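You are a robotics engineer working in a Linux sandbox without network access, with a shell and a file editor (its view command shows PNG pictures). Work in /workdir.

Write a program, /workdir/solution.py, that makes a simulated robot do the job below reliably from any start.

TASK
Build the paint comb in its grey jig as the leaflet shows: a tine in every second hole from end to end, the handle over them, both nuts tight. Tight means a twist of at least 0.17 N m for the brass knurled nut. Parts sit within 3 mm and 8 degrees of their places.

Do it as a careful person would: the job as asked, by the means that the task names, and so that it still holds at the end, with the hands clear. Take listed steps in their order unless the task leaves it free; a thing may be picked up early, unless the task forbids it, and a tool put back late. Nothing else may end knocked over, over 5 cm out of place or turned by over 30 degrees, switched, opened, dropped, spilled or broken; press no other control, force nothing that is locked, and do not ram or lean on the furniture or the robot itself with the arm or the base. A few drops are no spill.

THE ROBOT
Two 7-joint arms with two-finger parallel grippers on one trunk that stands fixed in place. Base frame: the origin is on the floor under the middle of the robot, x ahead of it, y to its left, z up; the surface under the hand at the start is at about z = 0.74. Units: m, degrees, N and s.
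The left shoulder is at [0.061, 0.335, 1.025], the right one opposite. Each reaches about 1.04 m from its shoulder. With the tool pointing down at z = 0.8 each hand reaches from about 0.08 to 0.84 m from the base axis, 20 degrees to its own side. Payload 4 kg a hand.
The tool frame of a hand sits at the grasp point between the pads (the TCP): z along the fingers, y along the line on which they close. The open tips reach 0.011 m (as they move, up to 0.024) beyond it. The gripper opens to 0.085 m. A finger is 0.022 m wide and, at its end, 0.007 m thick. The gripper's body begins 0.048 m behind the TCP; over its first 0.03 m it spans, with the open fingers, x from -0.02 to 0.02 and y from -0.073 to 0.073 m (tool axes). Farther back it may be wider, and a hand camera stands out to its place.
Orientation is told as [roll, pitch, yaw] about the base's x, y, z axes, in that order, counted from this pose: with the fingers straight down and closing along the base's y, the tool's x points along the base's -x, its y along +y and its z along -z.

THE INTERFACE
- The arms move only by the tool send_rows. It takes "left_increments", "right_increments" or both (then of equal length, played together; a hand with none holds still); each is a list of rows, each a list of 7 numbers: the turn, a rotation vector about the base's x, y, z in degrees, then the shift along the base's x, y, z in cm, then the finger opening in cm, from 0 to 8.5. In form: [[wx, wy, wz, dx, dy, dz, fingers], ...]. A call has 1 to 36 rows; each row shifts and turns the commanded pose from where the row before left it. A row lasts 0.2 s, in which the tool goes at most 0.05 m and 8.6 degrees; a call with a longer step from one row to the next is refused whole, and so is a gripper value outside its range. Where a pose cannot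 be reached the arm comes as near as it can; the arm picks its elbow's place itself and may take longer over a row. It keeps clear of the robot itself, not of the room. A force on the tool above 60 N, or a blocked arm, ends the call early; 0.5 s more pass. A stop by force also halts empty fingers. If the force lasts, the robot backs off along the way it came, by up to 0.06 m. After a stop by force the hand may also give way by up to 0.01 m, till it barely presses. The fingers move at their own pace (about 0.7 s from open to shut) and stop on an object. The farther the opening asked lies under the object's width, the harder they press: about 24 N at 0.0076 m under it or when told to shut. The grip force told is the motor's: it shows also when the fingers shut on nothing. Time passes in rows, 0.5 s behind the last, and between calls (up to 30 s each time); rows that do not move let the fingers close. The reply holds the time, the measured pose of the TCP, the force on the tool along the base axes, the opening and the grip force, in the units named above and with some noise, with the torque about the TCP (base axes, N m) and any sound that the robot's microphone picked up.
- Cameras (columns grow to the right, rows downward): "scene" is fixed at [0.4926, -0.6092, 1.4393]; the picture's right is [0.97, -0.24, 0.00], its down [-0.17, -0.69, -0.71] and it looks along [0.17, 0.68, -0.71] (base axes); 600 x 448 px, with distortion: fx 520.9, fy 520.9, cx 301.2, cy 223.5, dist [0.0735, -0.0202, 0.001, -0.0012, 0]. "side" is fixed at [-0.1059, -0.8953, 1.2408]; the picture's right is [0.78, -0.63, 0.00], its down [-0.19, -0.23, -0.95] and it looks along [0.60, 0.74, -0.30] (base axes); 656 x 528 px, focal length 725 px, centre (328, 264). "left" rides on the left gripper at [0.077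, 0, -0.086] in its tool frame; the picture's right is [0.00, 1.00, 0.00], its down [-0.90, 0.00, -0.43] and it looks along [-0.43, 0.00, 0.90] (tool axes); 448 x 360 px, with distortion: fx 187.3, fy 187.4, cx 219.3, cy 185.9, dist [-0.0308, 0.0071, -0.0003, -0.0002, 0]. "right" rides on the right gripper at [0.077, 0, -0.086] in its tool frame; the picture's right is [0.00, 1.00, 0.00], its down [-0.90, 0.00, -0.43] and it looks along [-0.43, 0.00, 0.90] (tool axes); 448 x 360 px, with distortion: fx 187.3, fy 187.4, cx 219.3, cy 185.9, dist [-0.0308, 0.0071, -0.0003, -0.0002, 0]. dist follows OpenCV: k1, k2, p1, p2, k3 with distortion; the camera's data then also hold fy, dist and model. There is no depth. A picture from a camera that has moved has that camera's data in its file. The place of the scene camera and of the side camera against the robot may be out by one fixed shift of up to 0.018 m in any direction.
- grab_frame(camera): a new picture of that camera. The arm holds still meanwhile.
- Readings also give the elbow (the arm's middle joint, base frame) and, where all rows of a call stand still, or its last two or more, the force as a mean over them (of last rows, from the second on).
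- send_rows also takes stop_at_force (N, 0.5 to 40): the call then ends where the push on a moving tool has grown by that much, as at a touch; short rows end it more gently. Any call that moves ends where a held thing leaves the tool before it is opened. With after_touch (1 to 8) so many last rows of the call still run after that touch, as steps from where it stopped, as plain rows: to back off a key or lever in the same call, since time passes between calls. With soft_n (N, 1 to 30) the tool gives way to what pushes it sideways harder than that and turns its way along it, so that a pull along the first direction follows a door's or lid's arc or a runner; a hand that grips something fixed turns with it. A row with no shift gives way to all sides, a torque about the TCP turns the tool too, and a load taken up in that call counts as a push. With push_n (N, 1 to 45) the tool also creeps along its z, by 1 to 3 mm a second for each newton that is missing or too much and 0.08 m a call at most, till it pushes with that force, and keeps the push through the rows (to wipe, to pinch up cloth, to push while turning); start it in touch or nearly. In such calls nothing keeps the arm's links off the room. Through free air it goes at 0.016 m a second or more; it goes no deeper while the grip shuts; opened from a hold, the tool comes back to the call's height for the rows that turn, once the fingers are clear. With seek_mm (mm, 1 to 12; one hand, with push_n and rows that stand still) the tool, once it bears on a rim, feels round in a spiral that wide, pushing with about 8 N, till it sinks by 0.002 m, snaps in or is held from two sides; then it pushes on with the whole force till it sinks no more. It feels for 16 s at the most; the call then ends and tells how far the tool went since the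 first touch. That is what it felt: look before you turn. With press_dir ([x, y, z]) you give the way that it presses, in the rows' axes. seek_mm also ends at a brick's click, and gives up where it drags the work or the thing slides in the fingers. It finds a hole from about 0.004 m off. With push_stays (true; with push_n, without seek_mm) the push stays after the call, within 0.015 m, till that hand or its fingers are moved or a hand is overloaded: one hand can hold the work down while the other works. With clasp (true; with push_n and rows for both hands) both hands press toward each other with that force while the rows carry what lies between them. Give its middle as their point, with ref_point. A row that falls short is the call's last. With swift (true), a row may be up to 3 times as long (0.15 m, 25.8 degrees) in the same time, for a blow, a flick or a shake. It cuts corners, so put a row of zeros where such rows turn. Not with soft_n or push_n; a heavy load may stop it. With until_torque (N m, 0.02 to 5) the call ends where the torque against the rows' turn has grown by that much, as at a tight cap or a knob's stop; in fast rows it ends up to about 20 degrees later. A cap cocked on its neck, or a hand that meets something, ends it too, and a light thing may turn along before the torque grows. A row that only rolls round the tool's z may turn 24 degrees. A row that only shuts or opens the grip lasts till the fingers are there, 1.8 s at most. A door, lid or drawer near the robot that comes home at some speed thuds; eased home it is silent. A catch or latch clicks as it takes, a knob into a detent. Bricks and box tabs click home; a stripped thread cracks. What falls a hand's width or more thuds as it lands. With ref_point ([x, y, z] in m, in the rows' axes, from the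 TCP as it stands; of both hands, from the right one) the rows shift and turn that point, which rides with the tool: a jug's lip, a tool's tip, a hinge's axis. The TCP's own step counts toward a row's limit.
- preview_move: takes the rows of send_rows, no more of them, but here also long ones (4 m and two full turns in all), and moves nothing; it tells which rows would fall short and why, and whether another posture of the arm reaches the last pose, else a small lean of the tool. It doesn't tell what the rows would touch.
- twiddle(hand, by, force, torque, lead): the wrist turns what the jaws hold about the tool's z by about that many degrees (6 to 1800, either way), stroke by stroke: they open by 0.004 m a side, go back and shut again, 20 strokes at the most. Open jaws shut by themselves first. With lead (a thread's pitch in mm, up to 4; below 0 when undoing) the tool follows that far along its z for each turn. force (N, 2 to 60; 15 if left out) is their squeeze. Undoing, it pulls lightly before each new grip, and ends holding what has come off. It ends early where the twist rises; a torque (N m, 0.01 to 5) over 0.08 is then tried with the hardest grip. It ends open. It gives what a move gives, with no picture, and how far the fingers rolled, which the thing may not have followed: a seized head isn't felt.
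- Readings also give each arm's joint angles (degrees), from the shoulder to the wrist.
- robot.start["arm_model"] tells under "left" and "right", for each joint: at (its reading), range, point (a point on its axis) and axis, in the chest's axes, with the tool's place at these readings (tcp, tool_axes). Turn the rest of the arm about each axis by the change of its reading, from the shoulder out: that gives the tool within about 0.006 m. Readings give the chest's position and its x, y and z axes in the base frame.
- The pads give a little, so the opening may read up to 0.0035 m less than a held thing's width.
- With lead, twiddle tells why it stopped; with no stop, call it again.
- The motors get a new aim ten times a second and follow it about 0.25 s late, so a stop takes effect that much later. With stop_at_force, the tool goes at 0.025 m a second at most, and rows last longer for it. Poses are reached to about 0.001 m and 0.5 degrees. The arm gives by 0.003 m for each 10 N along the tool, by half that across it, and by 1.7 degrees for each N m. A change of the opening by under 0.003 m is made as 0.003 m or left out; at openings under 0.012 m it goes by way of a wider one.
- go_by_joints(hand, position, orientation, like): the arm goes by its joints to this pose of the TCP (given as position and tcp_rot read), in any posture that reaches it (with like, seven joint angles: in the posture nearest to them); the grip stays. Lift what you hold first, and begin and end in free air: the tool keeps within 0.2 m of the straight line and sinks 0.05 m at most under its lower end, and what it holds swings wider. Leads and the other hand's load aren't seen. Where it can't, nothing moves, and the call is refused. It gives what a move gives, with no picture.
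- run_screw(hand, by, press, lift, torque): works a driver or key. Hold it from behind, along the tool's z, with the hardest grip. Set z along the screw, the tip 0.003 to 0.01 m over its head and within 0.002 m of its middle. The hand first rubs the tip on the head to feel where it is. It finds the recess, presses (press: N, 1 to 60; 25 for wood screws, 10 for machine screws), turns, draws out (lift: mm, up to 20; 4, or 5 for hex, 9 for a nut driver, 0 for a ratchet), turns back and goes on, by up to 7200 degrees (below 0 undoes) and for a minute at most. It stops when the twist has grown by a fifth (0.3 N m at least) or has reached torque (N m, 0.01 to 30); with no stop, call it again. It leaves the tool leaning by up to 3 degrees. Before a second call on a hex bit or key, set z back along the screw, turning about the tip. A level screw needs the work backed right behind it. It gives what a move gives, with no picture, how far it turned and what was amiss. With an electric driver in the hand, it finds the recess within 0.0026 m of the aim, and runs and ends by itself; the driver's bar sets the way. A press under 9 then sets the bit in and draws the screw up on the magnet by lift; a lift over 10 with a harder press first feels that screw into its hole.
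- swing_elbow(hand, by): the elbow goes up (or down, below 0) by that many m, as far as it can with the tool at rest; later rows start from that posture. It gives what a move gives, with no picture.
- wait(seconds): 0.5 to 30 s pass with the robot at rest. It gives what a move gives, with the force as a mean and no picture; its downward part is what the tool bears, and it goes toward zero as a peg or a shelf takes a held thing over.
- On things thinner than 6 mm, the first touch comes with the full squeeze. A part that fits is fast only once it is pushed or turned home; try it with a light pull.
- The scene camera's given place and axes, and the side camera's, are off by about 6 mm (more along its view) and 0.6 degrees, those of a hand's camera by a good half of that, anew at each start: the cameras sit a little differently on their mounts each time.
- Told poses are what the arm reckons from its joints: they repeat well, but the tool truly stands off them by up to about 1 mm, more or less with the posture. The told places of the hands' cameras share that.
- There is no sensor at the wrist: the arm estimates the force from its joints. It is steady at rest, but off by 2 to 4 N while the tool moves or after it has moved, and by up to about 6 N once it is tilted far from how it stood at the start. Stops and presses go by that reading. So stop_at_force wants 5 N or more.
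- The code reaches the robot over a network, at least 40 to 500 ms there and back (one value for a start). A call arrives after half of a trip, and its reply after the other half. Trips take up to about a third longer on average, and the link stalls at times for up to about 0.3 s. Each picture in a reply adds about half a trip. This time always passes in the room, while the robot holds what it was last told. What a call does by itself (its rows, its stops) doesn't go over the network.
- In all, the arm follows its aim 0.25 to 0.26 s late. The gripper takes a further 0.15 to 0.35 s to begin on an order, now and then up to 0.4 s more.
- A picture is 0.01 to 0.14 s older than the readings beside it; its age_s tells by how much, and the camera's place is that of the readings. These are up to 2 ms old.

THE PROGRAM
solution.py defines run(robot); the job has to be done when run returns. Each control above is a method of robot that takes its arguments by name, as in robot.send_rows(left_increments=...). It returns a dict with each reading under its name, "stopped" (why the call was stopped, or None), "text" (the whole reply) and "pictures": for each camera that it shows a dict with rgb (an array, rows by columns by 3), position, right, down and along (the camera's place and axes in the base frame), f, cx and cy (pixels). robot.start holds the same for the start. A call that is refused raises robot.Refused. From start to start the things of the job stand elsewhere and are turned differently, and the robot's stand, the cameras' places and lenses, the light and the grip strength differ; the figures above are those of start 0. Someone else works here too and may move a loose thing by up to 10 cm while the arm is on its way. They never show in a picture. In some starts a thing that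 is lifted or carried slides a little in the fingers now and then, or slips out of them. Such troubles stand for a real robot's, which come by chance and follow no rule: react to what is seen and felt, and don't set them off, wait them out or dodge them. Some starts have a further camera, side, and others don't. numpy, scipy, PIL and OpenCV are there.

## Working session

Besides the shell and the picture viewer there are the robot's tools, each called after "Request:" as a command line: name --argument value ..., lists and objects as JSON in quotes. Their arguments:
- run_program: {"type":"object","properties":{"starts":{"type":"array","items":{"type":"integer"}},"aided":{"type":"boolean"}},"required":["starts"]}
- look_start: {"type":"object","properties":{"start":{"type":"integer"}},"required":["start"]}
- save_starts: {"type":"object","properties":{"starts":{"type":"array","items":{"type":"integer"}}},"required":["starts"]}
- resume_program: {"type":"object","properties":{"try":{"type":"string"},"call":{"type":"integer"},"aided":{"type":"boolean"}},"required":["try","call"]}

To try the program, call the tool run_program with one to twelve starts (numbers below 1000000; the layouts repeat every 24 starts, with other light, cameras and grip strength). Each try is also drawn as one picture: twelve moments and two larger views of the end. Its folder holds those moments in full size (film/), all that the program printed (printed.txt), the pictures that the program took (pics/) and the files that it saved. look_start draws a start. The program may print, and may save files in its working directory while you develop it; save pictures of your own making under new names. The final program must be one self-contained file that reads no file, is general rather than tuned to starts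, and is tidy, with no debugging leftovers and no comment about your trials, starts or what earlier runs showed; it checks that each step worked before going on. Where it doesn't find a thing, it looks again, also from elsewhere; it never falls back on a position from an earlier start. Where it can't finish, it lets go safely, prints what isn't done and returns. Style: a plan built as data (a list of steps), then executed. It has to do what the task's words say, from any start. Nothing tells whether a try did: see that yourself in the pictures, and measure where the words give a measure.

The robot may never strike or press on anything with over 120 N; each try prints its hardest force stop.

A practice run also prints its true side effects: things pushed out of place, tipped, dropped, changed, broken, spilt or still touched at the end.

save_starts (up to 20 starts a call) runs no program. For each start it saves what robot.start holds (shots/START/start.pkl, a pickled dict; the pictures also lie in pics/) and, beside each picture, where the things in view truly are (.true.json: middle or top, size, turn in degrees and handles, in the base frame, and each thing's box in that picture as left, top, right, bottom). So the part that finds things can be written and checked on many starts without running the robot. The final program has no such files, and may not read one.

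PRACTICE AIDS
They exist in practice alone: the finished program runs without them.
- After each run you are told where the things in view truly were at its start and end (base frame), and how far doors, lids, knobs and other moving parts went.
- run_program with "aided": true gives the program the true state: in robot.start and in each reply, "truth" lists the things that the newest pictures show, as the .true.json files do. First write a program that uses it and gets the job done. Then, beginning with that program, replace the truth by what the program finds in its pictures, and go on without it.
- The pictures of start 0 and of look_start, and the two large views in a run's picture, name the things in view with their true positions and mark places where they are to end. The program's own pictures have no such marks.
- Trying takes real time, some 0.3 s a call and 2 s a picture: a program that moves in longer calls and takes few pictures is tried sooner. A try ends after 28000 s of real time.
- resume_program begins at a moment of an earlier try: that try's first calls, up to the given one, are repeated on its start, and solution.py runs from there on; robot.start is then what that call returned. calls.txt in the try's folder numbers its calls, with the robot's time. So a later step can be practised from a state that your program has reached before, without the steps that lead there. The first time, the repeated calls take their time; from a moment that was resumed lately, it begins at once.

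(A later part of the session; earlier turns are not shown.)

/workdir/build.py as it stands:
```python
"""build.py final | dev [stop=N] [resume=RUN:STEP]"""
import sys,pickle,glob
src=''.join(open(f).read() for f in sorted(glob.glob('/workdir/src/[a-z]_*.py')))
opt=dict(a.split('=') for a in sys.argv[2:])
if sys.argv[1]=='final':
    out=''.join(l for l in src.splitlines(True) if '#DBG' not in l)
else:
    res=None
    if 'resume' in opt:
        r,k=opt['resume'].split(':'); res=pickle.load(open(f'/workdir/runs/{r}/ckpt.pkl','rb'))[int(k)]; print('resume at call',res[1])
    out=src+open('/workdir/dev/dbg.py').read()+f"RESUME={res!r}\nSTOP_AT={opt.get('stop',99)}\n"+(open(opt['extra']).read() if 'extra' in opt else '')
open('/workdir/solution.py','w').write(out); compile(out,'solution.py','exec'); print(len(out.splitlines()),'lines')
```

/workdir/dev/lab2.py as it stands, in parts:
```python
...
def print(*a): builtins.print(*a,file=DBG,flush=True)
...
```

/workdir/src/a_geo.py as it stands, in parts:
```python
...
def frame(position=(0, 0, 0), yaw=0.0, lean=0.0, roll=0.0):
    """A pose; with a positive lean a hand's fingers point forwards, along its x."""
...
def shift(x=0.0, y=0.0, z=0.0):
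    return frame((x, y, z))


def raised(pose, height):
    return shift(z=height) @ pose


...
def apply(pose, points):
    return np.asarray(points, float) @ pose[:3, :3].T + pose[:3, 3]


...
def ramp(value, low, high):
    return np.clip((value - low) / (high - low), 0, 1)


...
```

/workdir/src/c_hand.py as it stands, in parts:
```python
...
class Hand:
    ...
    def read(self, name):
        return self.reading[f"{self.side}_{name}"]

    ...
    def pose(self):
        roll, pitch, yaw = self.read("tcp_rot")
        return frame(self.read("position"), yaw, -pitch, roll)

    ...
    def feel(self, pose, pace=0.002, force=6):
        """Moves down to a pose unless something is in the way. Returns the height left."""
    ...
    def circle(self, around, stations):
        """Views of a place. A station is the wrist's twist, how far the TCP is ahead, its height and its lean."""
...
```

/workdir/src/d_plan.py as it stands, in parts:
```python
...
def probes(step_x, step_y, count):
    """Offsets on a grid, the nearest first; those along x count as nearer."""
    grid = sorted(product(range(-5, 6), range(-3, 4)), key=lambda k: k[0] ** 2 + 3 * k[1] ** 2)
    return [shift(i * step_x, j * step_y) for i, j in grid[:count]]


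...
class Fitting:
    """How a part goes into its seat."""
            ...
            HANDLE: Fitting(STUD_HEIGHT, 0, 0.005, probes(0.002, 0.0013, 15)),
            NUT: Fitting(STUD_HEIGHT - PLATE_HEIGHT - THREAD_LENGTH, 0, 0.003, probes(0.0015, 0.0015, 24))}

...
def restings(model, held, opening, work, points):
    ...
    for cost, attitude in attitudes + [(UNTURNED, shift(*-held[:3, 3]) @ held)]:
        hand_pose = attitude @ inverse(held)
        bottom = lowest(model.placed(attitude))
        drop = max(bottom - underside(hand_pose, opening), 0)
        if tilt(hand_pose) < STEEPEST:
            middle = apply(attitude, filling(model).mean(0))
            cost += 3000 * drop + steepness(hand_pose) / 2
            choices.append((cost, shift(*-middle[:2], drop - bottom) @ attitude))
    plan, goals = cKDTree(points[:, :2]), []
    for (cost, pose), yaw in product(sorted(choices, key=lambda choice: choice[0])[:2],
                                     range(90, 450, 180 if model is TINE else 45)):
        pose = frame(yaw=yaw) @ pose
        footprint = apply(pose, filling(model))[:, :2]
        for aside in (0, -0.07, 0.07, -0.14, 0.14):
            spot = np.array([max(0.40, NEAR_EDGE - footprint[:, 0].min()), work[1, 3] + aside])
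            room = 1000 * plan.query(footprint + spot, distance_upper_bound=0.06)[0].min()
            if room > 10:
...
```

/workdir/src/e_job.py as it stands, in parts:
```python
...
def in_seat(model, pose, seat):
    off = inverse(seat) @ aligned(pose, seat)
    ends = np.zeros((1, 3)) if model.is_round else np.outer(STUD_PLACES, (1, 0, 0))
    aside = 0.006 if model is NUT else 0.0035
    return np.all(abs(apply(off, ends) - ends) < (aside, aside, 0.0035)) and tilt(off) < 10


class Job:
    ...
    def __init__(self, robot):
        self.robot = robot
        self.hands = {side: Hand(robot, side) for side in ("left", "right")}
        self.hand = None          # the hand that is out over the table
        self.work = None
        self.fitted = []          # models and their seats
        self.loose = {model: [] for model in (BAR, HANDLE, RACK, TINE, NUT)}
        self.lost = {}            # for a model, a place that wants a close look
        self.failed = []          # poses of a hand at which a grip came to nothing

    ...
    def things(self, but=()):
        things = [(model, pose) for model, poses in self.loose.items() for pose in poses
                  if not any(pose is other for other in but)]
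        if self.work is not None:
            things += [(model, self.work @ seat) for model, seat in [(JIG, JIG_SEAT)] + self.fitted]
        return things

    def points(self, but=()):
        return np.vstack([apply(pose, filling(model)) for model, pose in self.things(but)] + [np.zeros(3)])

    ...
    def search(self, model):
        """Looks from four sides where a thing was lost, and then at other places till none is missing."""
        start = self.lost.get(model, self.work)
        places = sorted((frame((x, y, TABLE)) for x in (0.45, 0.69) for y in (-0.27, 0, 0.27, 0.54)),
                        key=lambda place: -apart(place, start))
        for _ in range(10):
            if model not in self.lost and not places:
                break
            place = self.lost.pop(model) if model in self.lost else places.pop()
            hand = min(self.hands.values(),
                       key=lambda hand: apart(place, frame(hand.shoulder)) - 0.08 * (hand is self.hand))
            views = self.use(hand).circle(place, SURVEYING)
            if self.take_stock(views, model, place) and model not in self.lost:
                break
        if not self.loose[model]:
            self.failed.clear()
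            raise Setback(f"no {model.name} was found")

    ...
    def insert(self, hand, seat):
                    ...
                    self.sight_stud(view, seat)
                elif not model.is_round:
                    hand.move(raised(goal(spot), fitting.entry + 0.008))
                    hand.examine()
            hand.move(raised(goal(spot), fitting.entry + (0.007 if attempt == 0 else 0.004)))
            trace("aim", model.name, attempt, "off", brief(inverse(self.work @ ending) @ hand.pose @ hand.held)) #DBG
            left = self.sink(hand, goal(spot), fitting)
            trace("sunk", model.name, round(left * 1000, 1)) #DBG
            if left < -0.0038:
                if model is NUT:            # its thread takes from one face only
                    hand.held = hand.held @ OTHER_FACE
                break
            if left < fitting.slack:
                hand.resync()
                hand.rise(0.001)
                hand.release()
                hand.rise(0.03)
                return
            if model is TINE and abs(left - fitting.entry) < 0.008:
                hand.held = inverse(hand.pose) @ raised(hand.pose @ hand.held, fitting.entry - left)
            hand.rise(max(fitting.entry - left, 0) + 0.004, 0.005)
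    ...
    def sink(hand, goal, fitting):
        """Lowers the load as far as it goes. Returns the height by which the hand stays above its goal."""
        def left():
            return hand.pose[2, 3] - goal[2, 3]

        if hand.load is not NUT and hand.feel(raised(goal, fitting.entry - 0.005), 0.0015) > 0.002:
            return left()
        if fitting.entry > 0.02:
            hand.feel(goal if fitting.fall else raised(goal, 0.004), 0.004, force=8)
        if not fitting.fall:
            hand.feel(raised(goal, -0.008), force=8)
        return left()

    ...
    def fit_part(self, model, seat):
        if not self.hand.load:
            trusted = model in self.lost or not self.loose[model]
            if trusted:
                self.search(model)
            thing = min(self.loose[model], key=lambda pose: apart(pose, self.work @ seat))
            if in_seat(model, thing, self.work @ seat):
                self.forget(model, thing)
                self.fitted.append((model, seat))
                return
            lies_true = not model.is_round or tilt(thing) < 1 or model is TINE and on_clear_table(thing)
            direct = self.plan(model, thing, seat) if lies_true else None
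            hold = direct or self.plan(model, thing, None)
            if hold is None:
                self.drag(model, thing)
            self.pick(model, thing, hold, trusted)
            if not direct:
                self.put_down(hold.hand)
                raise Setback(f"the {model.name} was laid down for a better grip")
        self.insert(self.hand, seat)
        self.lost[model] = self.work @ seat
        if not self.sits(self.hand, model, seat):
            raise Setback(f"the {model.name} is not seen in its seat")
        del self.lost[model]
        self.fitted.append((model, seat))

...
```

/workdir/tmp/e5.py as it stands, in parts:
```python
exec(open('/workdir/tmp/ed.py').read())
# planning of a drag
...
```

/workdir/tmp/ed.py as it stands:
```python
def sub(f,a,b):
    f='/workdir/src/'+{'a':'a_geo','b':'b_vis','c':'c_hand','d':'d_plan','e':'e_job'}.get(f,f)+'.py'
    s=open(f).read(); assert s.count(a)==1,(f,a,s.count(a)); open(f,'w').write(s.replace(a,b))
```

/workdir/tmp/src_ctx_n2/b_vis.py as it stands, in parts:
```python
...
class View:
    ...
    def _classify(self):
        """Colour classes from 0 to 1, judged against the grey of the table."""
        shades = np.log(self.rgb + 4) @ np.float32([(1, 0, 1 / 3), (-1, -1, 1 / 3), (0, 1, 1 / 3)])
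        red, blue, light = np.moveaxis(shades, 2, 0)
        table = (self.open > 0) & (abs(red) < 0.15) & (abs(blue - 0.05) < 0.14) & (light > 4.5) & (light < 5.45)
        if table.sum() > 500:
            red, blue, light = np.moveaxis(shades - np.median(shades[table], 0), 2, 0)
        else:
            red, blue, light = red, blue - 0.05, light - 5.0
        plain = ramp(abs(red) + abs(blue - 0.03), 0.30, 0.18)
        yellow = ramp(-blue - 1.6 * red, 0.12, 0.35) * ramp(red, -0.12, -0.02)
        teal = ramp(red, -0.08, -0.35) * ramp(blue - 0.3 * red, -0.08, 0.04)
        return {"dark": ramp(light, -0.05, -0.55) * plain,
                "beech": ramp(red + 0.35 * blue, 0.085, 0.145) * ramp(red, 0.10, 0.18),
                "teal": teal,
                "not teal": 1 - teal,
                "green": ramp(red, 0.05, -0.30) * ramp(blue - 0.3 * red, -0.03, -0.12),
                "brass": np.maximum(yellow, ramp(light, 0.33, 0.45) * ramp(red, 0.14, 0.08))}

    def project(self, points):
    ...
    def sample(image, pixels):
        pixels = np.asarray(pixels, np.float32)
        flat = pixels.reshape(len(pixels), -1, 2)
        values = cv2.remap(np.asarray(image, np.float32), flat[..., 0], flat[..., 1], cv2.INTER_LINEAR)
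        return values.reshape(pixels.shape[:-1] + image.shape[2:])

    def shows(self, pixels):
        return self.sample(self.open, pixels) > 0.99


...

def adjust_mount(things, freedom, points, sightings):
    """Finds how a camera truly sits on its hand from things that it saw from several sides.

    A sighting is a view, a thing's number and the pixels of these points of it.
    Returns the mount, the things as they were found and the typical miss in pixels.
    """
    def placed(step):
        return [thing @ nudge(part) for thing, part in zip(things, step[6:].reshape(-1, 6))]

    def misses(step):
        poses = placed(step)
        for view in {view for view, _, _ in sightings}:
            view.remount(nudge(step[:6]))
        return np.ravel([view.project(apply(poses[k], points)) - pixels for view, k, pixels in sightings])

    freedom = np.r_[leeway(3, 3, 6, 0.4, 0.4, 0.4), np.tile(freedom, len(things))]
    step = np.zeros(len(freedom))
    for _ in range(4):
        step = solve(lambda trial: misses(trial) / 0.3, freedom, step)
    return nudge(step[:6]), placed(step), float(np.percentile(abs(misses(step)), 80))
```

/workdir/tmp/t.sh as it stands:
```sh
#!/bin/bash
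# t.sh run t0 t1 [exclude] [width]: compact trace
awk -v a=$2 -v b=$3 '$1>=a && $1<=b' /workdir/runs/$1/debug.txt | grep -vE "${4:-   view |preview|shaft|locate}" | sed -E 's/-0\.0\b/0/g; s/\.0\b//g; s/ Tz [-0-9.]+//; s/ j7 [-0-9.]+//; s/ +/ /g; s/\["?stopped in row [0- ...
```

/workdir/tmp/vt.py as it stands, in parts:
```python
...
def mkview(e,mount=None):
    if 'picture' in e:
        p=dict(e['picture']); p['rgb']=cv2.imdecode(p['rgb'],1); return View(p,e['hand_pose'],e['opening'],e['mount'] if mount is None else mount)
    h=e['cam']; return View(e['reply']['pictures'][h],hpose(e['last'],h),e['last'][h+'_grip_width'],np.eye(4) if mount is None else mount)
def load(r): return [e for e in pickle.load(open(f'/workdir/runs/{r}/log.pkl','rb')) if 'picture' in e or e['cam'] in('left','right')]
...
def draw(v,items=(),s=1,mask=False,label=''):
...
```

```bash
cd /workdir; ls runs/032_start487/ | head -20; cat tmp/sv.py | head -30; grep -n "view" runs/032_start487/debug.txt | awk '$1>=0' | sed -n 38,62p | tr '\n' ';'
```

```text
calls.txt
ckpt.pkl
debug.txt
film
film.png
log.pkl
pics
printed.txt
solution.py
# sv.py cols scale run:views ...   (views: a,b,c or a-b)
exec(open('/workdir/tmp/vt.py').read())
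ims=[]
for a in sys.argv[3:]:
    r,vs=a.split(':'); L=load(r); idx=[]
    for p in vs.split(','):
        idx+=list(range(int(p.split('-')[0]),int(p.split('-')[1])+1)) if '-' in p[1:] else [int(p)]
    for i in idx:
        if i<len(L): e=L[i]; ims.append(draw(mkview(e),[it for it in e['items'] if float(it[2][:4])>.3],float(sys.argv[2]),label=f"{r[-7:]} v{i} t{e['t']:.0f}"))
cv2.imwrite('/workdir/tmp/a.png',grid(ims,int(sys.argv[1])))
218: 237.3 #134    view 37;220: 241.0 #136    view 38;222: 244.7 #138    view 39;224: 248.5 #140    view 40;231: 253.5 #142    view 41;237: 261.2 #147    view 42;244: 270.8 #152    view 43;246: 274.5 #154    view 44;248: 278.3 #156    view 45;250: 282.0 #158    view 46;258: 285.4 #160    view 47;263: 291.6 #164    view 48;270: 299.5 #169    view 49;272: 303.2 #171    view 50;274: 307.0 #173    view 51;276: 310.9 #175    view 52;284: 316.6 #177    view 53;289: 322.8 #181    view 54;297: 334.3 #187    view 55;299: 338.0 #189    view 56;301: 341.8 #191    view 57;303: 345.5 #193    view 58;312: 353.0 #195    view 59;317: 358.9 #199    view 60;323: 366.6 #203    view 61;
```

```bash
cd /workdir; python tmp/sv.py 2 1.6 032_start487:37,39,47,48; tmp/t.sh 032_start487 462 502 "   view |preview|shaft|locate|stock" 190 | grep -v " [lr] [0-9][0-9] (" | tail -22
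```

```text
 467.9 #255 r 5 (696.9 -148.8 889.4|66.1 0.1 0.2) e[-0.1 -0.8 -0.6 0.1 0.1 0.2] F [0 -0 0] w 0.0847 0.1 [stops so far: 1, the hardest at 60 N]
 479.2 #262 plan tine (727 -79.4 746.3|-32.5 84.5 0) relay 47.3 (right, (720.8 -75.4 768.7|-32.5 5 0), (0, 0, 0.0055))
 482.8 #263 r 7 (713.3 -71.5 869.7|-32.5 5 0) e[0.3 -0.5 -0.3 0 0 0] F [0 0 -0] w 0.0268 0 [stops so far: 1, the hardest at 60 N]
 482.8 #264 sighted tine (728 -79.5 746.3|-32.5 84.5 0) 1 off (0.9 0.4 -0.1|0 0 0)
 484.7 #265 r 4 (719.2 -74.5 803.3|-32.5 5 0) e[0.2 -0.5 -0.7 0 0 0] F [0 1 0] w 0.0268 0 [stops so far: 1, the hardest at 60 N]
 487.3 #266 r 9 (721.6 -75.8 770.8|-32.5 5.1 0) e[-0.4 0.2 1.8 0 0.1 0] F [0 1 3] w 0.0268 0.2 6 [stops so far: 1, the hardest at 60 N]
 487.3 #267 sighted tine (728.2 -79.5 746.3|-32.5 84.5 0) 1 off (0.2 0.1 0|0 0 0)
 489.1 #268 r 1 (722.1 -76.5 767.9|-32.5 5 0) e[0.1 -0.5 -1.1 0 0 0] F [0 0 2] w 0.0128 30.1 [stops so far: 1, the hardest at 60 N]
 490.4 #269 r 3 (722.2 -76.4 803.4|-32.5 5 0) e[0.2 -0.4 -0.6 0 0 0] F [0.4, 0, 0.4] w 0.0128 29.8 [stops so far: 1, the hardest at 60 N]
 494.6 #270 rest (400 108.2 746.6|-90 84.5 0) (400 115 768.2|-90 5 0)
 497.1 #271 r 9 (399.8 114.3 766.9|-89.9 4.9 0) e[-0.2 -0.7 -0.1 0.1 -0.1 0] F [-0 0 3] w 0.0128 30.4 6 [stops so far: 1, the hardest at 60 N]
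 498.1 #272 r 1 (399.8 114.3 766.9|-89.9 4.8 0) e[-0.2 -0.7 -1.1 0.1 -0.2 0] F [0 1 0] w 0.0128 30.6 [stops so far: 1, the hardest at 60 N]
 499.9 #273 r 1 (399.8 114.3 766.9|-89.9 4.8 0.1) e[-0.2 -0.7 -1.1 0.1 -0.2 0.1] F [0 1 0] w 0.0205 0 [stops so far: 1, the hardest at 60 N]
 501.5 #274 r 4 (400 118.1 817.5|-89.9 4.8 0.1) e[0 -0.9 -0.5 0.1 -0.2 0.1] F [1.2, 1.6, 0] w 0.0205 0.1 [stops so far: 1, the hardest at 60 N]
 501.5 #274 SETBACK put a tine into hole 9 the tine was laid down for a better grip
```

View /workdir/tmp/a.png

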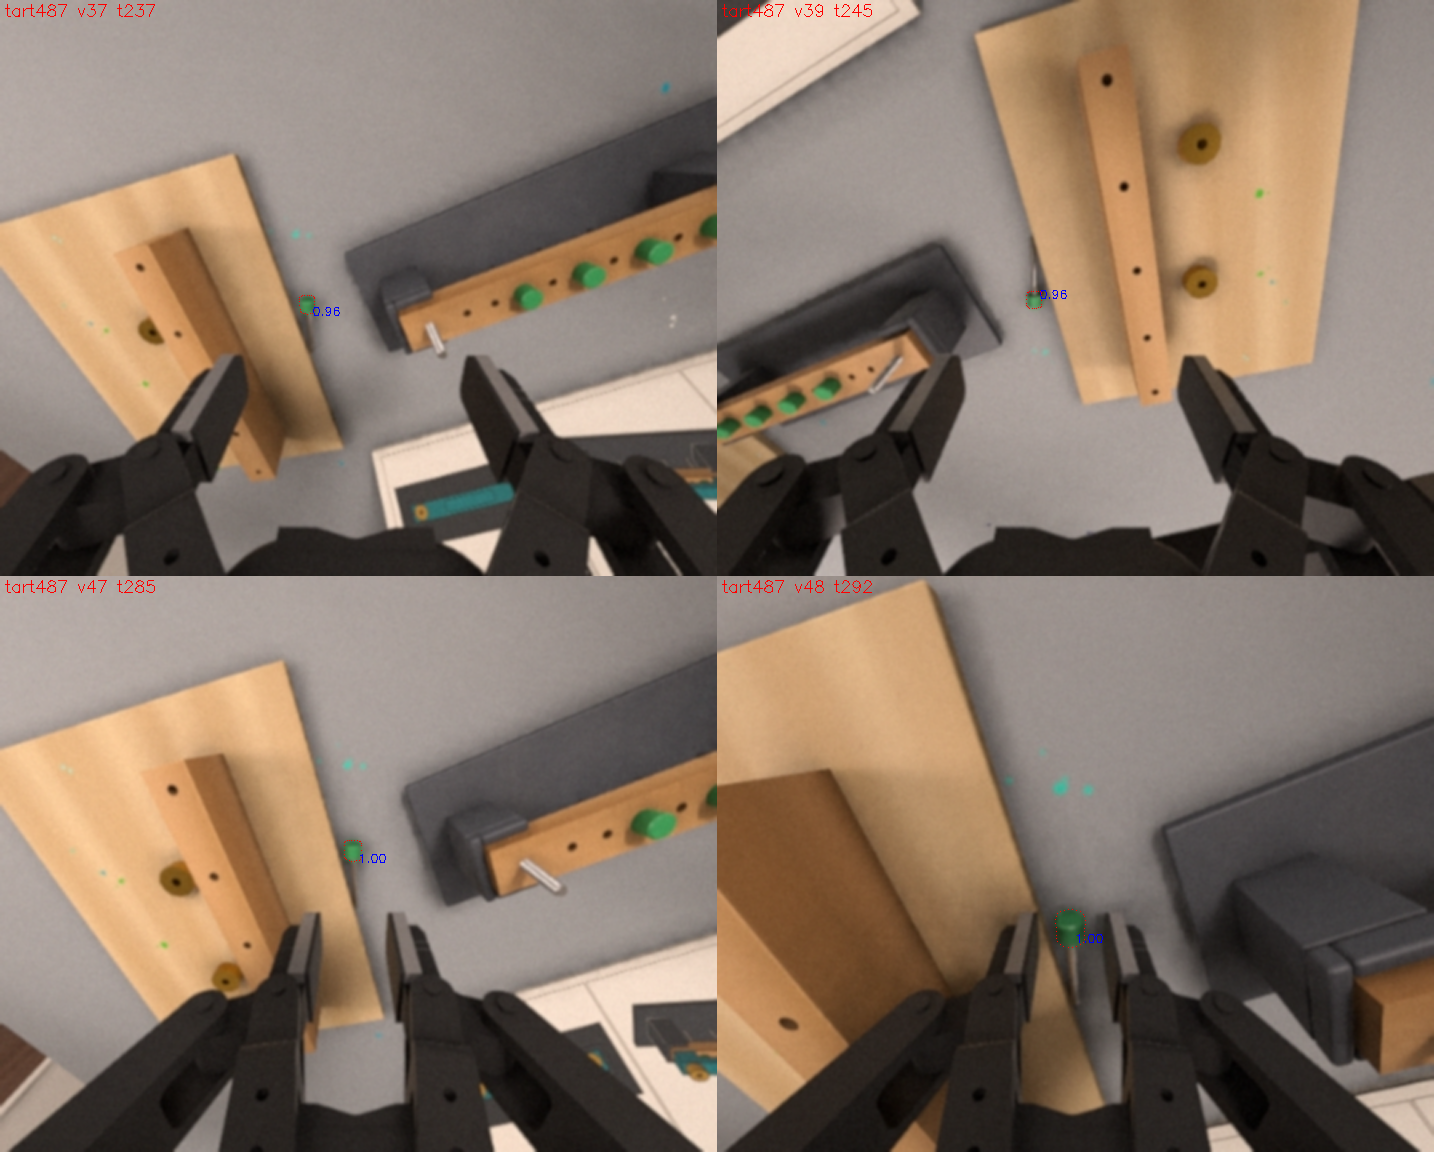

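```bash
cd /workdir; cat tmp/vt.py; cat dev/dbg.py; ls runs | tr '\n' ' '; ls shots | head -3; python - <<'E'
import json,glob
f=sorted(glob.glob('/workdir/shots/7/pics/*true.json'))[0]
d=json.load(open(f))
print(f, type(d))
for t in (d if isinstance(d,list) else d.get('things',d)): print(str(t)[:220])
E
```

```text
import sys,glob,pickle,time
exec(''.join(open(f).read() for f in sorted(glob.glob('/workdir/src/[a-z]_*.py'))))
def trace(*a): pass
def brief(T): return '(%.1f %.1f %.1f|%.1f %.1f %.1f)'%(*(T[:3,3]*1e3),*angles(T))
def remember_view(*a): return []
MODELS={m.name:m for m in list(globals().values()) if isinstance(m,Model)}
np.set_printoptions(precision=2,suppress=True,linewidth=190)
def hpose(st,h): r=st[h+'_tcp_rot']; return frame(st[h+'_position'],r[2],-r[1],r[0])
def mkview(e,mount=None):
    if 'picture' in e:
        p=dict(e['picture']); p['rgb']=cv2.imdecode(p['rgb'],1); return View(p,e['hand_pose'],e['opening'],e['mount'] if mount is None else mount)
    h=e['cam']; return View(e['reply']['pictures'][h],hpose(e['last'],h),e['last'][h+'_grip_width'],np.eye(4) if mount is None else mount)
def load(r): return [e for e in pickle.load(open(f'/workdir/runs/{r}/log.pkl','rb')) if 'picture' in e or e['cam'] in('left','right')]
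def grid(ims,c):
    while len(ims)%c: ims=ims+[ims[0]*0]
    return np.vstack([np.hstack(ims[i:i+c]) for i in range(0,len(ims),c)])
def draw(v,items=(),s=1,mask=False,label=''):
    im=cv2.resize(np.clip(v.rgb[:,:,::-1],0,255).astype(np.uint8),None,fx=s,fy=s,interpolation=cv2.INTER_CUBIC).copy()
    if mask:
        o=cv2.resize(v.open,None,fx=s,fy=s,interpolation=cv2.INTER_NEAREST); im[cv2.morphologyEx(o,cv2.MORPH_GRADIENT,np.ones((2,2)))>0]=(255,0,255)
    for m,T,*t in items:
        m=MODELS.get(m,m); P,_=outline(v,m,T)
        for q in (v.project(apply(T,np.vstack([P,np.reshape(m.holes,(-1,3))])))+.5)*s-.5: cv2.circle(im,tuple(np.round(q).astype(int).tolist()),0,(0,0,255),-1)
        if t: cv2.putText(im,t[0],tuple((v.project(T[:3,3])*s+6).astype(int).tolist()),0,.4,(255,0,0),1)
    cv2.putText(im,label,(4,16),0,.55,(0,0,255),1)
    return im
def truths(e,n): return [t for t in e['reply'].get('truth',[]) if t['name'].endswith(n)]


# ---- development wrapper
import pickle, base64, traceback, time as _time
_DBG=open('debug.txt','w'); _LOG=[]; _CK={}; _S={'t':0,'calls':0,'step':''}
_MODELS={m.name:m for m in globals().values() if isinstance(m,Model)}
def brief(T): return '(%.1f %.1f %.1f|%.1f %.1f %.1f)'%(*(T[:3,3]*1e3),*angles(T))
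def trace(*a): print('%6.1f #%d'%(_S['t'],_S['calls']),*[str(x).replace("'",'').replace('np.float64','') for x in a],file=_DBG,flush=True)
def trace_call(h,n,o):
    r=h.reading; extra=[l[:150] for l in r['text'].split('\n') if not l.startswith(('left','right','chest','t:'))]
    now=np.r_[h.pose[:3,3],angles(h.pose)]; e=now-h.aim; e[3]=wrap(e[3]); e[:3]*=1e3
    trace('  ',h.side[0],n,brief(h.pose),'e[%s]'%' '.join('%.1f'%x for x in e),'F',r.get(h.side+'_mean force',h.read('ft_force')),'Tz',h.read('torque')[2],'w',h.read('grip_width'),h.read('grasp_force'),'j7',h.read('joint angles')[6],'WOUND %s'%h.read('joint angles') if h.is_wound_up else '',o.get('stop_at_force',''),extra or '')
def remember_view(picture,hand_pose,opening,mount):
    p=dict(picture); p['rgb']=cv2.imencode('.png',np.ascontiguousarray(p['rgb']))[1]
    items=[]; _LOG.append(dict(t=_S['t'],call=_S['calls'],step=_S['step'],picture=p,hand_pose=hand_pose,opening=opening,mount=mount,items=items,truth=_S.get('truth')))
    trace('   view',len(_LOG)-1); return items
class _Pk(pickle.Pickler):
    def persistent_id(s,o): return ('m',o.name) if isinstance(o,Model) else None
class _Un(pickle.Unpickler):
    def persistent_load(s,p): return _MODELS[p[1]]
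def _state(job):
    import io; f=io.BytesIO()
    _Pk(f).dump(dict(job={k:v for k,v in vars(job).items() if k not in('robot','hands','hand')},hand=job.hand and job.hand.side,hands={s:{k:v for k,v in vars(h).items() if k not in('robot','reading')}|{'reading':{k:v for k,v in h.reading.items() if k not in('pictures','truth')}} for s,h in job.hands.items()}))
    return f.getvalue()
def checkpoint(job,number,name):
    if RESUME and number<RESUME[0]: return False
    if number>=STOP_AT: return False
    if RESUME and number==RESUME[0]:
        import io; st=_Un(io.BytesIO(base64.b64decode(RESUME[2]))).load(); vars(job).update(st['job']); job.hand=job.hands.get(st['hand']); _S['calls']=RESUME[1]
        for s,h in job.hands.items(): vars(h).update(st['hands'][s])
    _S['step']=name; _CK[number]=(number,_S['calls'],base64.b64encode(_state(job)).decode()); trace('STEP',number,name)
    return True
class _Robot:
    def __init__(s,r): s._r=r; s.start=r.start; s.Refused=r.Refused
    def __getattr__(s,k):
        def call(**kw):
            _S['calls']+=1; r=getattr(s._r,k)(**kw); _S['t']=r.get('t',_S['t']); _S['truth']=r.get('truth',_S.get('truth')); return r
        return call
_run=run
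def run(robot):
    try: _run(_Robot(robot))
    except Exception: trace(traceback.format_exc()); raise
    finally:
        for e in _LOG: e['items']=[(m.name,*r) for m,*r in e['items']]
        pickle.dump(_LOG,open('log.pkl','wb')); pickle.dump(_CK,open('ckpt.pkl','wb'))
_LAYOUTS={0: [0.628, 0.05, 0.578, 0.228], 1: [0.678, 0.15, 0.661, 0.422], 2: [0.678, 0.15, 0.68, 0.403], 3: [0.624, 0.044, 0.611, 0.322], 4: [0.728, 0.1, 0.736, 0.282], 5: [0.668, 0.065, 0.632, 0.348], 6: [0.629, 0.077, 0.612, 0.292], 7: [0.728, 0.1, 0.73, 0.299], 8: [0.684, 0.16, 0.671, 0.466], 9: [0.678, 0.25, 0.65, 0.486], 10: [0.677, 0.07, 0.615, 0.375], 11: [0.678, 0.1, 0.678, 0.377], 12: [0.628, 0.1, 0.578, 0.334], 13: [0.628, 0.05, 0.567, 0.324], 14: [0.678, 0.15, 0.679, 0.423], 15: [0.678, 0.15, 0.675, 0.554], 16: [0.628, 0.15, 0.568, 0.411], 17: [0.628, 0.25, 0.563, 0.54], 18: [0.678, 0.05, 0.625, 0.311], 19: [0.628, 0.2, 0.594, 0.397], 20: [0.678, 0.2, 0.685, 0.404], 21: [0.628, 0.15, 0.647, 0.327], 22: [0.674, 0.17, 0.676, 0.446], 23: [0.728, 0.15, 0.684, 0.381]}
def layout_id(robot):
    T=robot.start['truth']; T=T['things'] if isinstance(T,dict) else T
    j=[t for t in T if 'jig' in t['name']][0]['centre'][:2]+[t for t in T if 'drilled' in t['name']][0]['centre'][:2]
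    return min(_LAYOUTS,key=lambda s:np.abs(np.array(_LAYOUTS[s])-j).sum())
def show_truth(job,*names):
    T=job.robot.grab_frame(camera='scene').get('truth') or []
    trace('TRUTH',[(t['name'].split()[-1],t['centre'],t['yaw'],t['tilt']) for t in T if t['name'].split()[-1] in names and 'board' not in t['name']])
003_start2 004_start1 005_start1 006_start1 007_start1 008_start1 009_start1 010_start1 011_start1 012_start16 012_start21 012_start4 013_start24 013_start27 013_start29 013_start30 013_start32 013_start33 013_start38 013_start41 013_start42 013_start46 013_start47 013_start52 014_start1 015_start1 016_start0 016_start1 017_start0 017_start1 017_start3 017_start5 018_start0 018_start1 018_start10 018_start12 018_start13 018_start15 018_start2 018_start3 018_start5 018_start6 018_start7 018_start9 019_start1 019_start3 020_start1 020_start12 020_start14 020_start15 020_start18 020_start2 020_start30 020_start7 020_start8 020_start9 021_start0 021_start4 022_start12 022_start18 022_start2 022_start21 022_start5 022_start9 023_start0 024_start101 024_start103 024_start106 024_start110 024_start113 024_start118 025_start240 025_start241 025_start242 025_start243 025_start244 025_start246 025_start248 025_start249 025_start251 025_start252 025_start253 025_start255 026_start1 026_start11 026_start12 026_start13 026_start16 026_start19 026_start20 026_start22 026_start23 026_start3 026_start6 026_start8 027_start3 028_start3 029_start22 030_start1 031_start1 032_start485 032_start487 032_start488 032_start490 032_start494 032_start496 032_start497 032_start498 032_start499 032_start500 032_start501 032_start503 033_start497 034_start497 035_start497 036_start497 037_start497 038_start497 039_start497 040_start497 041_start497 042_start497 043_start497 0
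1
10
/workdir/shots/7/pics/000_left.true.json <class 'dict'>
{'name': 'grey comb jig', 'centre': [0.728, 0.1, 0.77], 'size': [0.27, 0.1, 0.061], 'yaw': -90.0, 'tilt': 0, 'foot_top_z': [0.74, 0.801], 'box': [176, 216, 273, 250]}
{'name': 'drilled comb bar', 'centre': [0.73, 0.299, 0.772], 'size': [0.22, 0.028, 0.047], 'yaw': -6.0, 'tilt': 0, 'foot_top_z': [0.749, 0.796], 'box': [279, 198, 312, 269]}
{'name': 'green-headed tine', 'centre': [0.622, -0.146, 0.78], 'size': [0.013, 0.013, 0.059], 'yaw': -100.0, 'tilt': 0, 'foot_top_z': [0.751, 0.81], 'box': [119, 207, 126, 214]}
{'name': 'green-headed tine', 'centre': [0.671, -0.155, 0.78], 'size': [0.013, 0.013, 0.059], 'yaw': -100.0, 'tilt': 0, 'foot_top_z': [0.751, 0.81]}
{'name': 'green-headed tine', 'centre': [0.72, -0.163, 0.78], 'size': [0.013, 0.013, 0.059], 'yaw': -100.0, 'tilt': 0, 'foot_top_z': [0.751, 0.81]}
{'name': 'green-headed tine', 'centre': [0.769, -0.172, 0.78], 'size': [0.013, 0.013, 0.059], 'yaw': -100.0, 'tilt': 0, 'foot_top_z': [0.751, 0.81]}
{'name': 'green-headed tine', 'centre': [0.819, -0.18, 0.78], 'size': [0.013, 0.013, 0.059], 'yaw': -100.0, 'tilt': 0, 'foot_top_z': [0.751, 0.81]}
{'name': 'teal comb handle', 'centre': [0.677, 0.495, 0.768], 'size': [0.22, 0.028, 0.045], 'yaw': -29.0, 'tilt': 3, 'foot_top_z': [0.74, 0.795], 'box': [334, 182, 404, 249]}
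{'name': 'brass knurled nut', 'centre': [0.673, -0.209, 0.754], 'size': [0.025, 0.025, 0.011], 'yaw': 128.0, 'tilt': 0, 'foot_top_z': [0.749, 0.76], 'box': [107, 211, 118, 222]}
{'name': 'brass knurled nut', 'centre': [0.768, -0.231, 0.754], 'size': [0.025, 0.025, 0.011], 'yaw': -94.0, 'tilt': 0, 'foot_top_z': [0.749, 0.76]}
{'name': 'comb tine board', 'centre': [0.712, -0.208, 0.769], 'size': [0.22, 0.3, 0.059], 'yaw': -100.0, 'tilt': 0, 'foot_top_z': [0.74, 0.799], 'box': [70, 172, 158, 268]}
```

```bash
cd /workdir; cat dev/droplab.py; cat dev/lostlab.py; cat tmp/lost.sh
```

```text
# ---- drop lab: the fingers open at a random moment of a carry
LAB=dict(mean={'bar':18,'tine':10,'handle':18,'nut':10},most=2,skip_tighten=True)
_L=dict(rng=None,left=None,n={},load=None)
_send=Hand.send
def send(self,rows,**o):
    if self.load and not o.get('push_n') and _L['n'].get(_S['step'],0)<LAB['most']:
        if _L['left'] is None: _L['left']=_L['rng'].exponential(LAB['mean'][self.load.name])
        dur=.2*len(rows)+.5
        if _L['left']<.2*len(rows) and len(rows)>1:
            n=max(int(_L['left']/.2)-1,0); rows=[list(r) for r in rows[:n+3]]
            for r in rows[n:]: r[6]=100*(self.width+.015)
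            _L['left']=None; _L['n'][_S['step']]=_L['n'].get(_S['step'],0)+1
            model,self.load=self.load,None; self.opening=self.width+.015
            _send(self,rows[-36:] if len(rows)<=36 else rows,**o); self.resync()
            trace('DROP',model.name,'row',n,brief(self.pose@self.held))
            raise Slip(model,self.pose@self.held)
        _L['left']=max(_L['left']-dur,0)
    return _send(self,rows,**o)
Hand.send=send
_plan=Job.plan
def plan(self,model,thing,seat):
    if seat is not None:
        T=[t for t in _S.get('truth') or [] if t['name'].endswith(model.name)]
        mid=apply(thing,(0,0,{'tine':-.0185,'nut':.0055,'bar':.0235,'handle':.0222}[model.name]))
        if T:
            t=min(T,key=lambda t:np.linalg.norm(t['centre']-mid))
            trace('TRUE',model.name,'err',np.round((mid-t['centre'])*1e3),'tilt',t['tilt'],round(tilt(thing)),'w',brief(inverse(self.work)@thing@shift(*model.middle)))
    return _plan(self,model,thing,seat)
Job.plan=plan
_run2=run
def run(robot):
    _L['rng']=np.random.default_rng(int(robot.start['pictures']['scene']['rgb'].astype(int).sum())%99991)
    if LAB['skip_tighten']: PLAN[:]=[s for s in PLAN if s[1] is not Job.tighten]
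    _run2(robot)
_perform=perform
def perform(job,name,action,*a):
    n=[0]
    def act(job,*a):
        try: action(job,*a)
        except Setback as e:
            n[0]=n[0]+1 if 'no hand' in str(e) or 'was found' in str(e) else 0
            if n[0]>=3: show_truth(job,'tine','nut','bar','handle'); raise KeyboardInterrupt
            raise
    try: return _perform(job,name,act,*a)
    except KeyboardInterrupt: trace('GAVE UP'); return False

# ---- lost lab: resume at a later call of a step, with a thing lost
import os
_ck=checkpoint
def checkpoint(job,number,name):
    r=_ck(job,number,name)
    if r and number==RESUME[0]:
        side,name,place,gone,call=LOST; _S['calls']=call
        for h in job.hands.values():
            h.reading=job.robot.start; h.opening=min(round(h.read('grip_width'),3),.085); h.aim=h.aim_for(h.pose); h.load=None
        job.hand=job.hands[side]; m=_MODELS[name]
        job.loose[m]=[p for p in job.loose[m] if apart(p,frame((*gone,0)))>0.03]; job.lost[m]=frame(place)
    return r
#!/bin/bash
# lost.sh RUN STEP "LOST tuple"
cd /workdir; python build.py dev resume=$1:$2 stop=$(($2+1)) extra=dev/lostlab.py; echo "LOST=$3" >> solution.py
```

```bash
cd /workdir; cat > tmp/bd.py <<'E'
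exec(open('/workdir/tmp/vt.py').read())
import json
def shades(v):
    sh=np.log(v.rgb+4)@np.float32([(1,0,1/3),(-1,-1,1/3),(0,1,1/3)])
    red,blue,light=np.moveaxis(sh,2,0)
    table=(v.open>0)&(abs(red)<.15)&(abs(blue-.05)<.14)&(light>4.5)&(light<5.45)
    return sh-np.median(sh[table],0) if table.sum()>500 else sh-(0,.05,5)
for r in sorted(glob.glob('runs/032_*')+glob.glob('runs/025_*')):
    n=int(r.split('start')[1])%24
    fs=glob.glob(f'shots/{n}/pics/*true.json')
    if not fs or not glob.glob(r+'/log.pkl'): continue
    T=[t for f in fs for t in (lambda d:d.get('things',d))(json.load(open(f))) if 'tine board' in t['name']]
    if not T: continue
    t=T[0]; B=frame((*t['centre'][:2],BOARD),t['yaw'])
    L=load(r[5:])[1:5]; out=[]
    ins=apply(B,box(np.linspace(-.1,.1,30),np.linspace(-.14,.14,30),(0,)))
    ring=apply(B,np.vstack([box((-.125,.125),np.linspace(-.14,.14,60),(0,)),box(np.linspace(-.1,.1,60),(-.165,.165),(0,))]))
    A=[];R=[]
    for e in L:
        v=mkview(e); s=shades(v)
        for P,O in((ins,A),(ring,R)):
            p=v.project(P); O.append(v.sample(s,p)[v.shows(p)])
    A=np.vstack(A);R=np.vstack(R)
    print(r[5:],'board red',np.percentile(A[:,0],[5,50,70]),'blue',np.percentile(A[:,1],[30,50,95]),'light',np.percentile(A[:,2],[10,50,95]),'| table red',np.percentile(R[:,0],[50,90]),'blue',np.percentile(R[:,1],[10,50]))
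E
python tmp/bd.py
```

```text
032_start485 board red [0.14 0.18 0.19] blue [-0.31 -0.29 -0.25] light [-0.4   0.02  0.2 ] | table red [0.   0.01] blue [-0.01 -0.  ]
032_start487 board red [0.14 0.18 0.19] blue [-0.32 -0.29 -0.25] light [-0.38  0.02  0.2 ] | table red [0.   0.01] blue [-0.01 -0.  ]
032_start488 board red [0.15 0.18 0.19] blue [-0.31 -0.29 -0.25] light [-0.38  0.01  0.19] | table red [0.   0.01] blue [-0.01 -0.  ]
032_start490 board red [0.16 0.18 0.19] blue [-0.32 -0.3  -0.25] light [-0.41 -0.01  0.19] | table red [-0.    0.01] blue [-0.  0.]
032_start494 board red [0.15 0.18 0.19] blue [-0.32 -0.29 -0.25] light [-0.35  0.01  0.17] | table red [0.   0.01] blue [-0.01 -0.  ]
032_start496 board red [0.15 0.18 0.19] blue [-0.32 -0.29 -0.25] light [-0.4  -0.01  0.19] | table red [-0.    0.01] blue [-0.01 -0.  ]
032_start497 board red [0.16 0.18 0.2 ] blue [-0.32 -0.3  -0.25] light [-0.35 -0.    0.2 ] | table red [-0.    0.01] blue [-0.01  0.  ]
032_start498 board red [0.14 0.18 0.19] blue [-0.33 -0.3  -0.25] light [-0.43 -0.04  0.16] | table red [-0.    0.01] blue [-0.01 -0.  ]
032_start499 board red [0.14 0.18 0.19] blue [-0.32 -0.3  -0.25] light [-0.37 -0.02  0.19] | table red [0.   0.01] blue [-0.01 -0.  ]
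032_start500 board red [0.15 0.18 0.19] blue [-0.33 -0.3  -0.25] light [-0.38 -0.02  0.17] | table red [-0.    0.01] blue [-0.01  0.  ]
032_start501 board red [0.15 0.18 0.2 ] blue [-0.32 -0.29 -0.25] light [-0.36  0.02  0.21] | table red [-0.    0.01] blue [-0.01 -0.  ]
032_start503 board red [0.14 0.18 0.19] blue [-0.31 -0.29 -0.25] light [-0.37  0.    0.17] | table red [0.   0.01] blue [-0.01 -0.  ]
```

```bash
cd /workdir; cp -r src tmp/src_ctx_n3; python - <<'E'
exec(open('tmp/ed.py').read())
sub('d',"NUT: Fitting(STUD_HEIGHT - PLATE_HEIGHT - THREAD_LENGTH, 0, 0.003, probes(0.0015, 0.0015, 24))}",
        "NUT: Fitting(0.0035, 0.0025, 0.002, probes(0.0015, 0.0015, 24))}")
sub('e',"if hand.load is not NUT and hand.feel(raised(goal, fitting.entry - 0.005), 0.0015) > 0.002:",
        "if hand.feel(raised(goal, max(fitting.entry - 0.005, 0)), 0.0015) > 0.002:")
sub('e',"""            if left < -0.0038:
                if model is NUT:            # its thread takes from one face only
                    hand.held = hand.held @ OTHER_FACE
                break
""","""            if left < -0.0038:
                break
""")
sub('e',"""                self.fitted.append((model, seat))
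                return
""","""                self.fitted.append((model, seat))
                return
            if model is NUT and in_seat(model, thing, raised(self.work @ seat, -THREAD_LENGTH)):
                thing[:] = thing @ OTHER_FACE   # it slid down the stud, as its thread takes from one face only
""")
sub('e',"""            place = self.lost.pop(model) if model in self.lost else places.pop()
""","""            place = self.lost[model] if model in self.lost else places.pop()
""")
sub('e',"""            views = self.use(hand).circle(place, SURVEYING)
""","""            views = self.use(hand).circle(place, SURVEYING)
            self.lost.pop(model, None)
            self.boards = np.unique(np.vstack([self.boards, board_points(views, place)]), axis=0)
""")
sub('e',"""        self.failed = []          # poses""","""        self.boards = np.zeros((1, 3))   # points of the boards, which hinder a grip on what has fallen beside them
        self.failed = []          # poses""")
sub('e',"for model, pose in self.things(but)] + [np.zeros(3)])","for model, pose in self.things(but)] + [self.boards])")
sub('d',"plan, goals = cKDTree(points[:, :2]), []","plan, goals = cKDTree(points[points[:, 2] > BOARD, :2]), []")
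sub('b',"""                "teal": teal,
""","""                "board": ramp(np.hypot(red - 0.18, blue + 0.29), 0.12, 0.06),
                "teal": teal,
""")
sub('b',"""def adjust_mount(""",'''def board_points(views, around):
    """Points just under the top of the boards, as far as the views show these round a pose."""
    grid = box(*(0.004 * (round(middle / 0.004) + np.arange(-40, 41)) for middle in around[:2, 3]), (BOARD - 0.002,))
    votes = sum(view.sample((view.tints["board"] - 0.4) * view.open, view.project(grid)) for view in views)
    return grid[votes > 1]


def adjust_mount(''')
E
cat > tmp/bd2.py <<'E'
exec(open('/workdir/tmp/vt.py').read())
ims=[]
for r,i in [a.split(':') for a in sys.argv[1:]]:
    L=load(r); V=[mkview(e) for e in L[int(i):int(i)+4]]
    c=np.mean([ (e['hand_pose']@shift(.075))[:3,3] for e in L[int(i):int(i)+4]],0)
    t=time.time(); P=board_points(V,frame(c)); print(len(P),time.time()-t)
    for v in V[::2]:
        im=draw(v,s=1.6)
        for q in (v.project(P)+.5)*1.6-.5: cv2.circle(im,tuple(np.round(q).astype(int).tolist()),0,(255,0,0),-1)
        ims.append(im)
cv2.imwrite('/workdir/tmp/a.png',grid(ims,2))
E
python tmp/bd2.py 032_start487:37 032_start503:45
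```

```text
1598 0.0034825801849365234
1881 0.0037300586700439453
```

View /workdir/tmp/a.png

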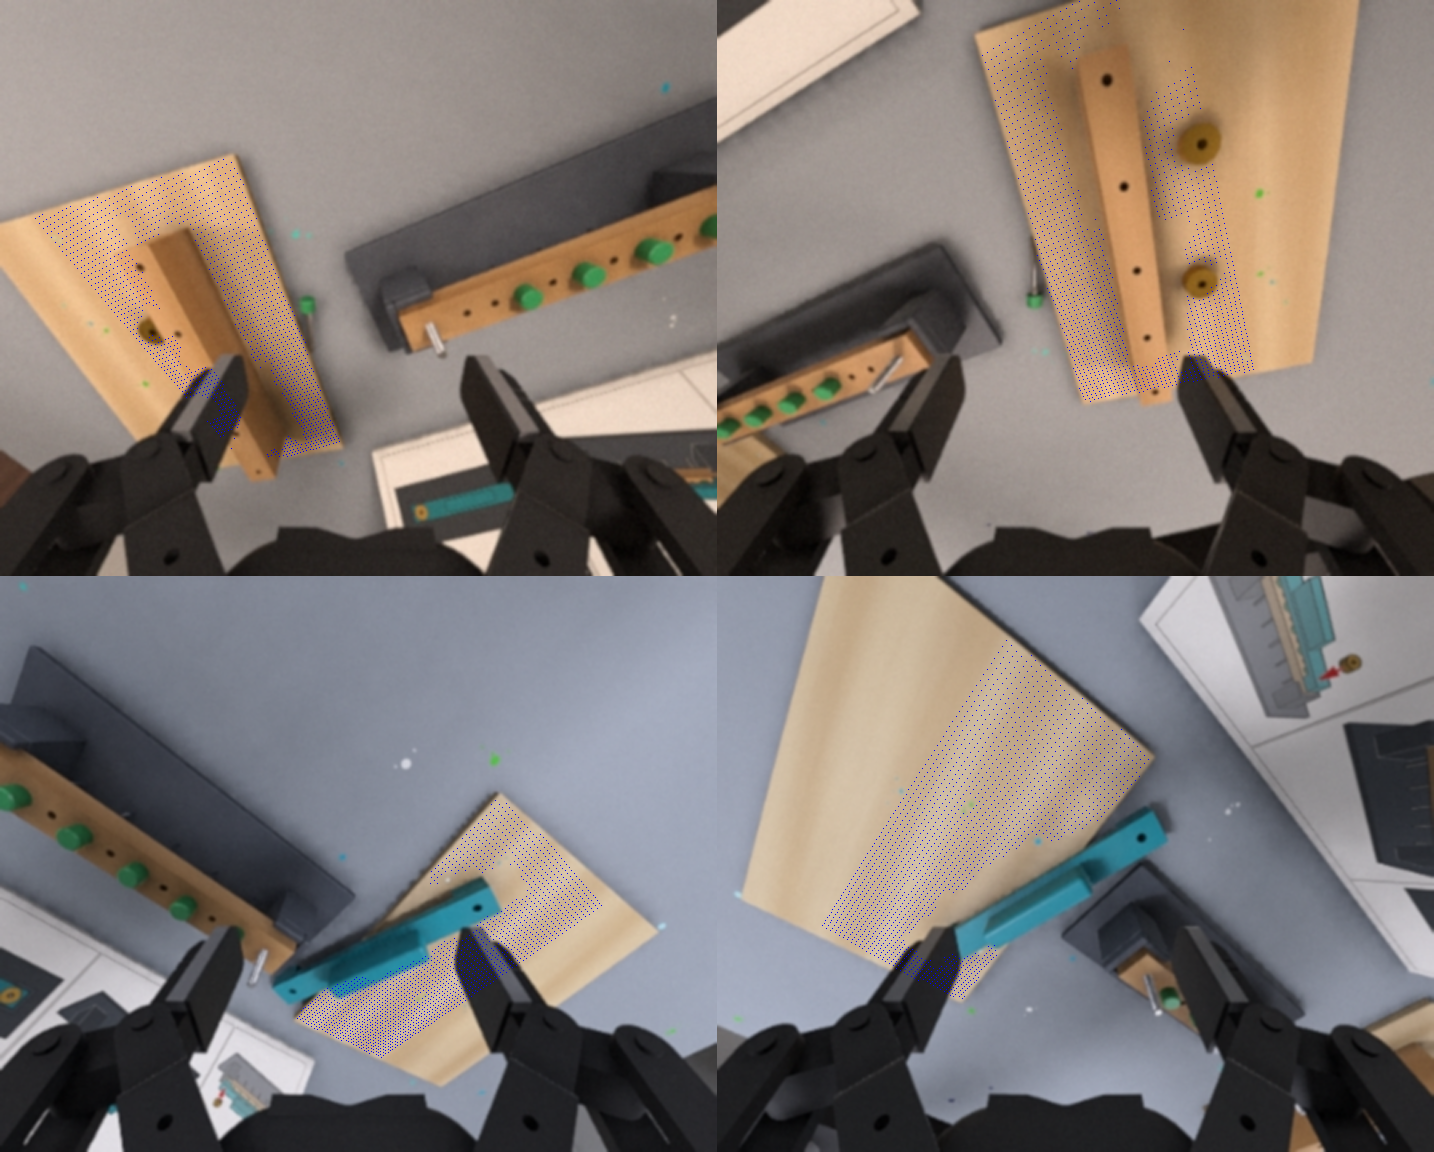

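```bash
cd /workdir; grep -E "#13[2-3] " runs/032_start487/debug.txt | cut -c1-200; tmp/lost.sh 032_start487 8 "('right','tine',(0.72,-0.06,0.88),(0.818,-0.180),132)"
```

```text
 233.1 #132    r 11 (762.4 -59.2 931.9|-138.6 -15.5 0.0) e[35.4 -85.2 32.9 -18.6 0.0 0.0] F [-0.6, 1.4, 1.5] Tz 0.04 w 0.0033 0.1 j7 11.0   [heard: thud, stopped in row 6 (right hand): the held thing 
 233.1 #132 SETBACK put a tine into hole 9 the tine slipped out of the fingers
 237.3 #133    r 17 (688.6 -31.6 890.0|-23.6 -0.1 -0.1) e[0.6 -0.6 0.0 -0.1 -0.1 -0.1] F [-0.9, 0.1, 1.66] Tz 0.1 w 0.0847 0.0 j7 120.4   
resume at call 123
1871 lines
```

Request:
resume_program --try "032_start487" --call 132

```text
start 487: the program ran to its end; ended at 440 s after 119 calls; force stops 0; side effects: none; picture: runs/044_start487/film.png
truly, at the start (base frame, m): grey comb jig middle [0.728, 0.1, 0.77], turned -90.0 degrees; drilled comb bar middle [0.73, 0.299, 0.772], turned -6.0 degrees; green-headed tine middle [0.622, -0.146, 0.78], turned -100.0 degrees; green-headed tine middle [0.671, -0.155, 0.78], turned -100.0 degrees; green-headed tine middle [0.72, -0.163, 0.78], turned -100.0 degrees; green-headed tine middle [0.769, -0.172, 0.78], turned -100.0 degrees; green-headed tine middle [0.819, -0.18, 0.78], turned -100.0 degrees; teal comb handle middle [0.677, 0.495, 0.768], turned -29.0 degrees; brass knurled nut middle [0.673, -0.209, 0.754], turned 128.0 degrees; brass knurled nut middle [0.768, -0.231, 0.754], turned -94.0 degrees; comb tine board middle [0.712, -0.208, 0.769], turned -100.0 degrees; comb bar board middle [0.727, 0.394, 0.744], turned -89.0 degrees
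truly, at the end (base frame, m): grey comb jig middle [0.728, 0.1, 0.77], turned -90.0 degrees; drilled comb bar middle [0.727, 0.1, 0.815], turned -90.0 degrees; green-headed tine middle [0.727, 0.1, 0.789], turned -96.0 degrees; green-headed tine middle [0.727, 0.17, 0.789], turned -163.0 degrees; green-headed tine middle [0.727, 0.135, 0.789], turned -101.0 degrees; green-headed tine middle [0.727, 0.065, 0.789], turned -75.0 degrees; green-headed tine middle [0.727, 0.031, 0.789], turned -46.0 degrees; teal comb handle middle [0.677, 0.495, 0.768], turned -29.0 degrees; brass knurled nut middle [0.673, -0.209, 0.754], turned 128.0 degrees; brass knurled nut middle [0.768, -0.231, 0.754], turned -94.0 degrees; comb bar board middle [0.727, 0.394, 0.744], turned -89.0 degrees
put a tine into hole 9: the fingers did not shut on the tine
put a tine into hole 9: the fingers did not shut on the tine
put a tine into hole 9: the tine was laid down for a better grip
The comb is built.
```

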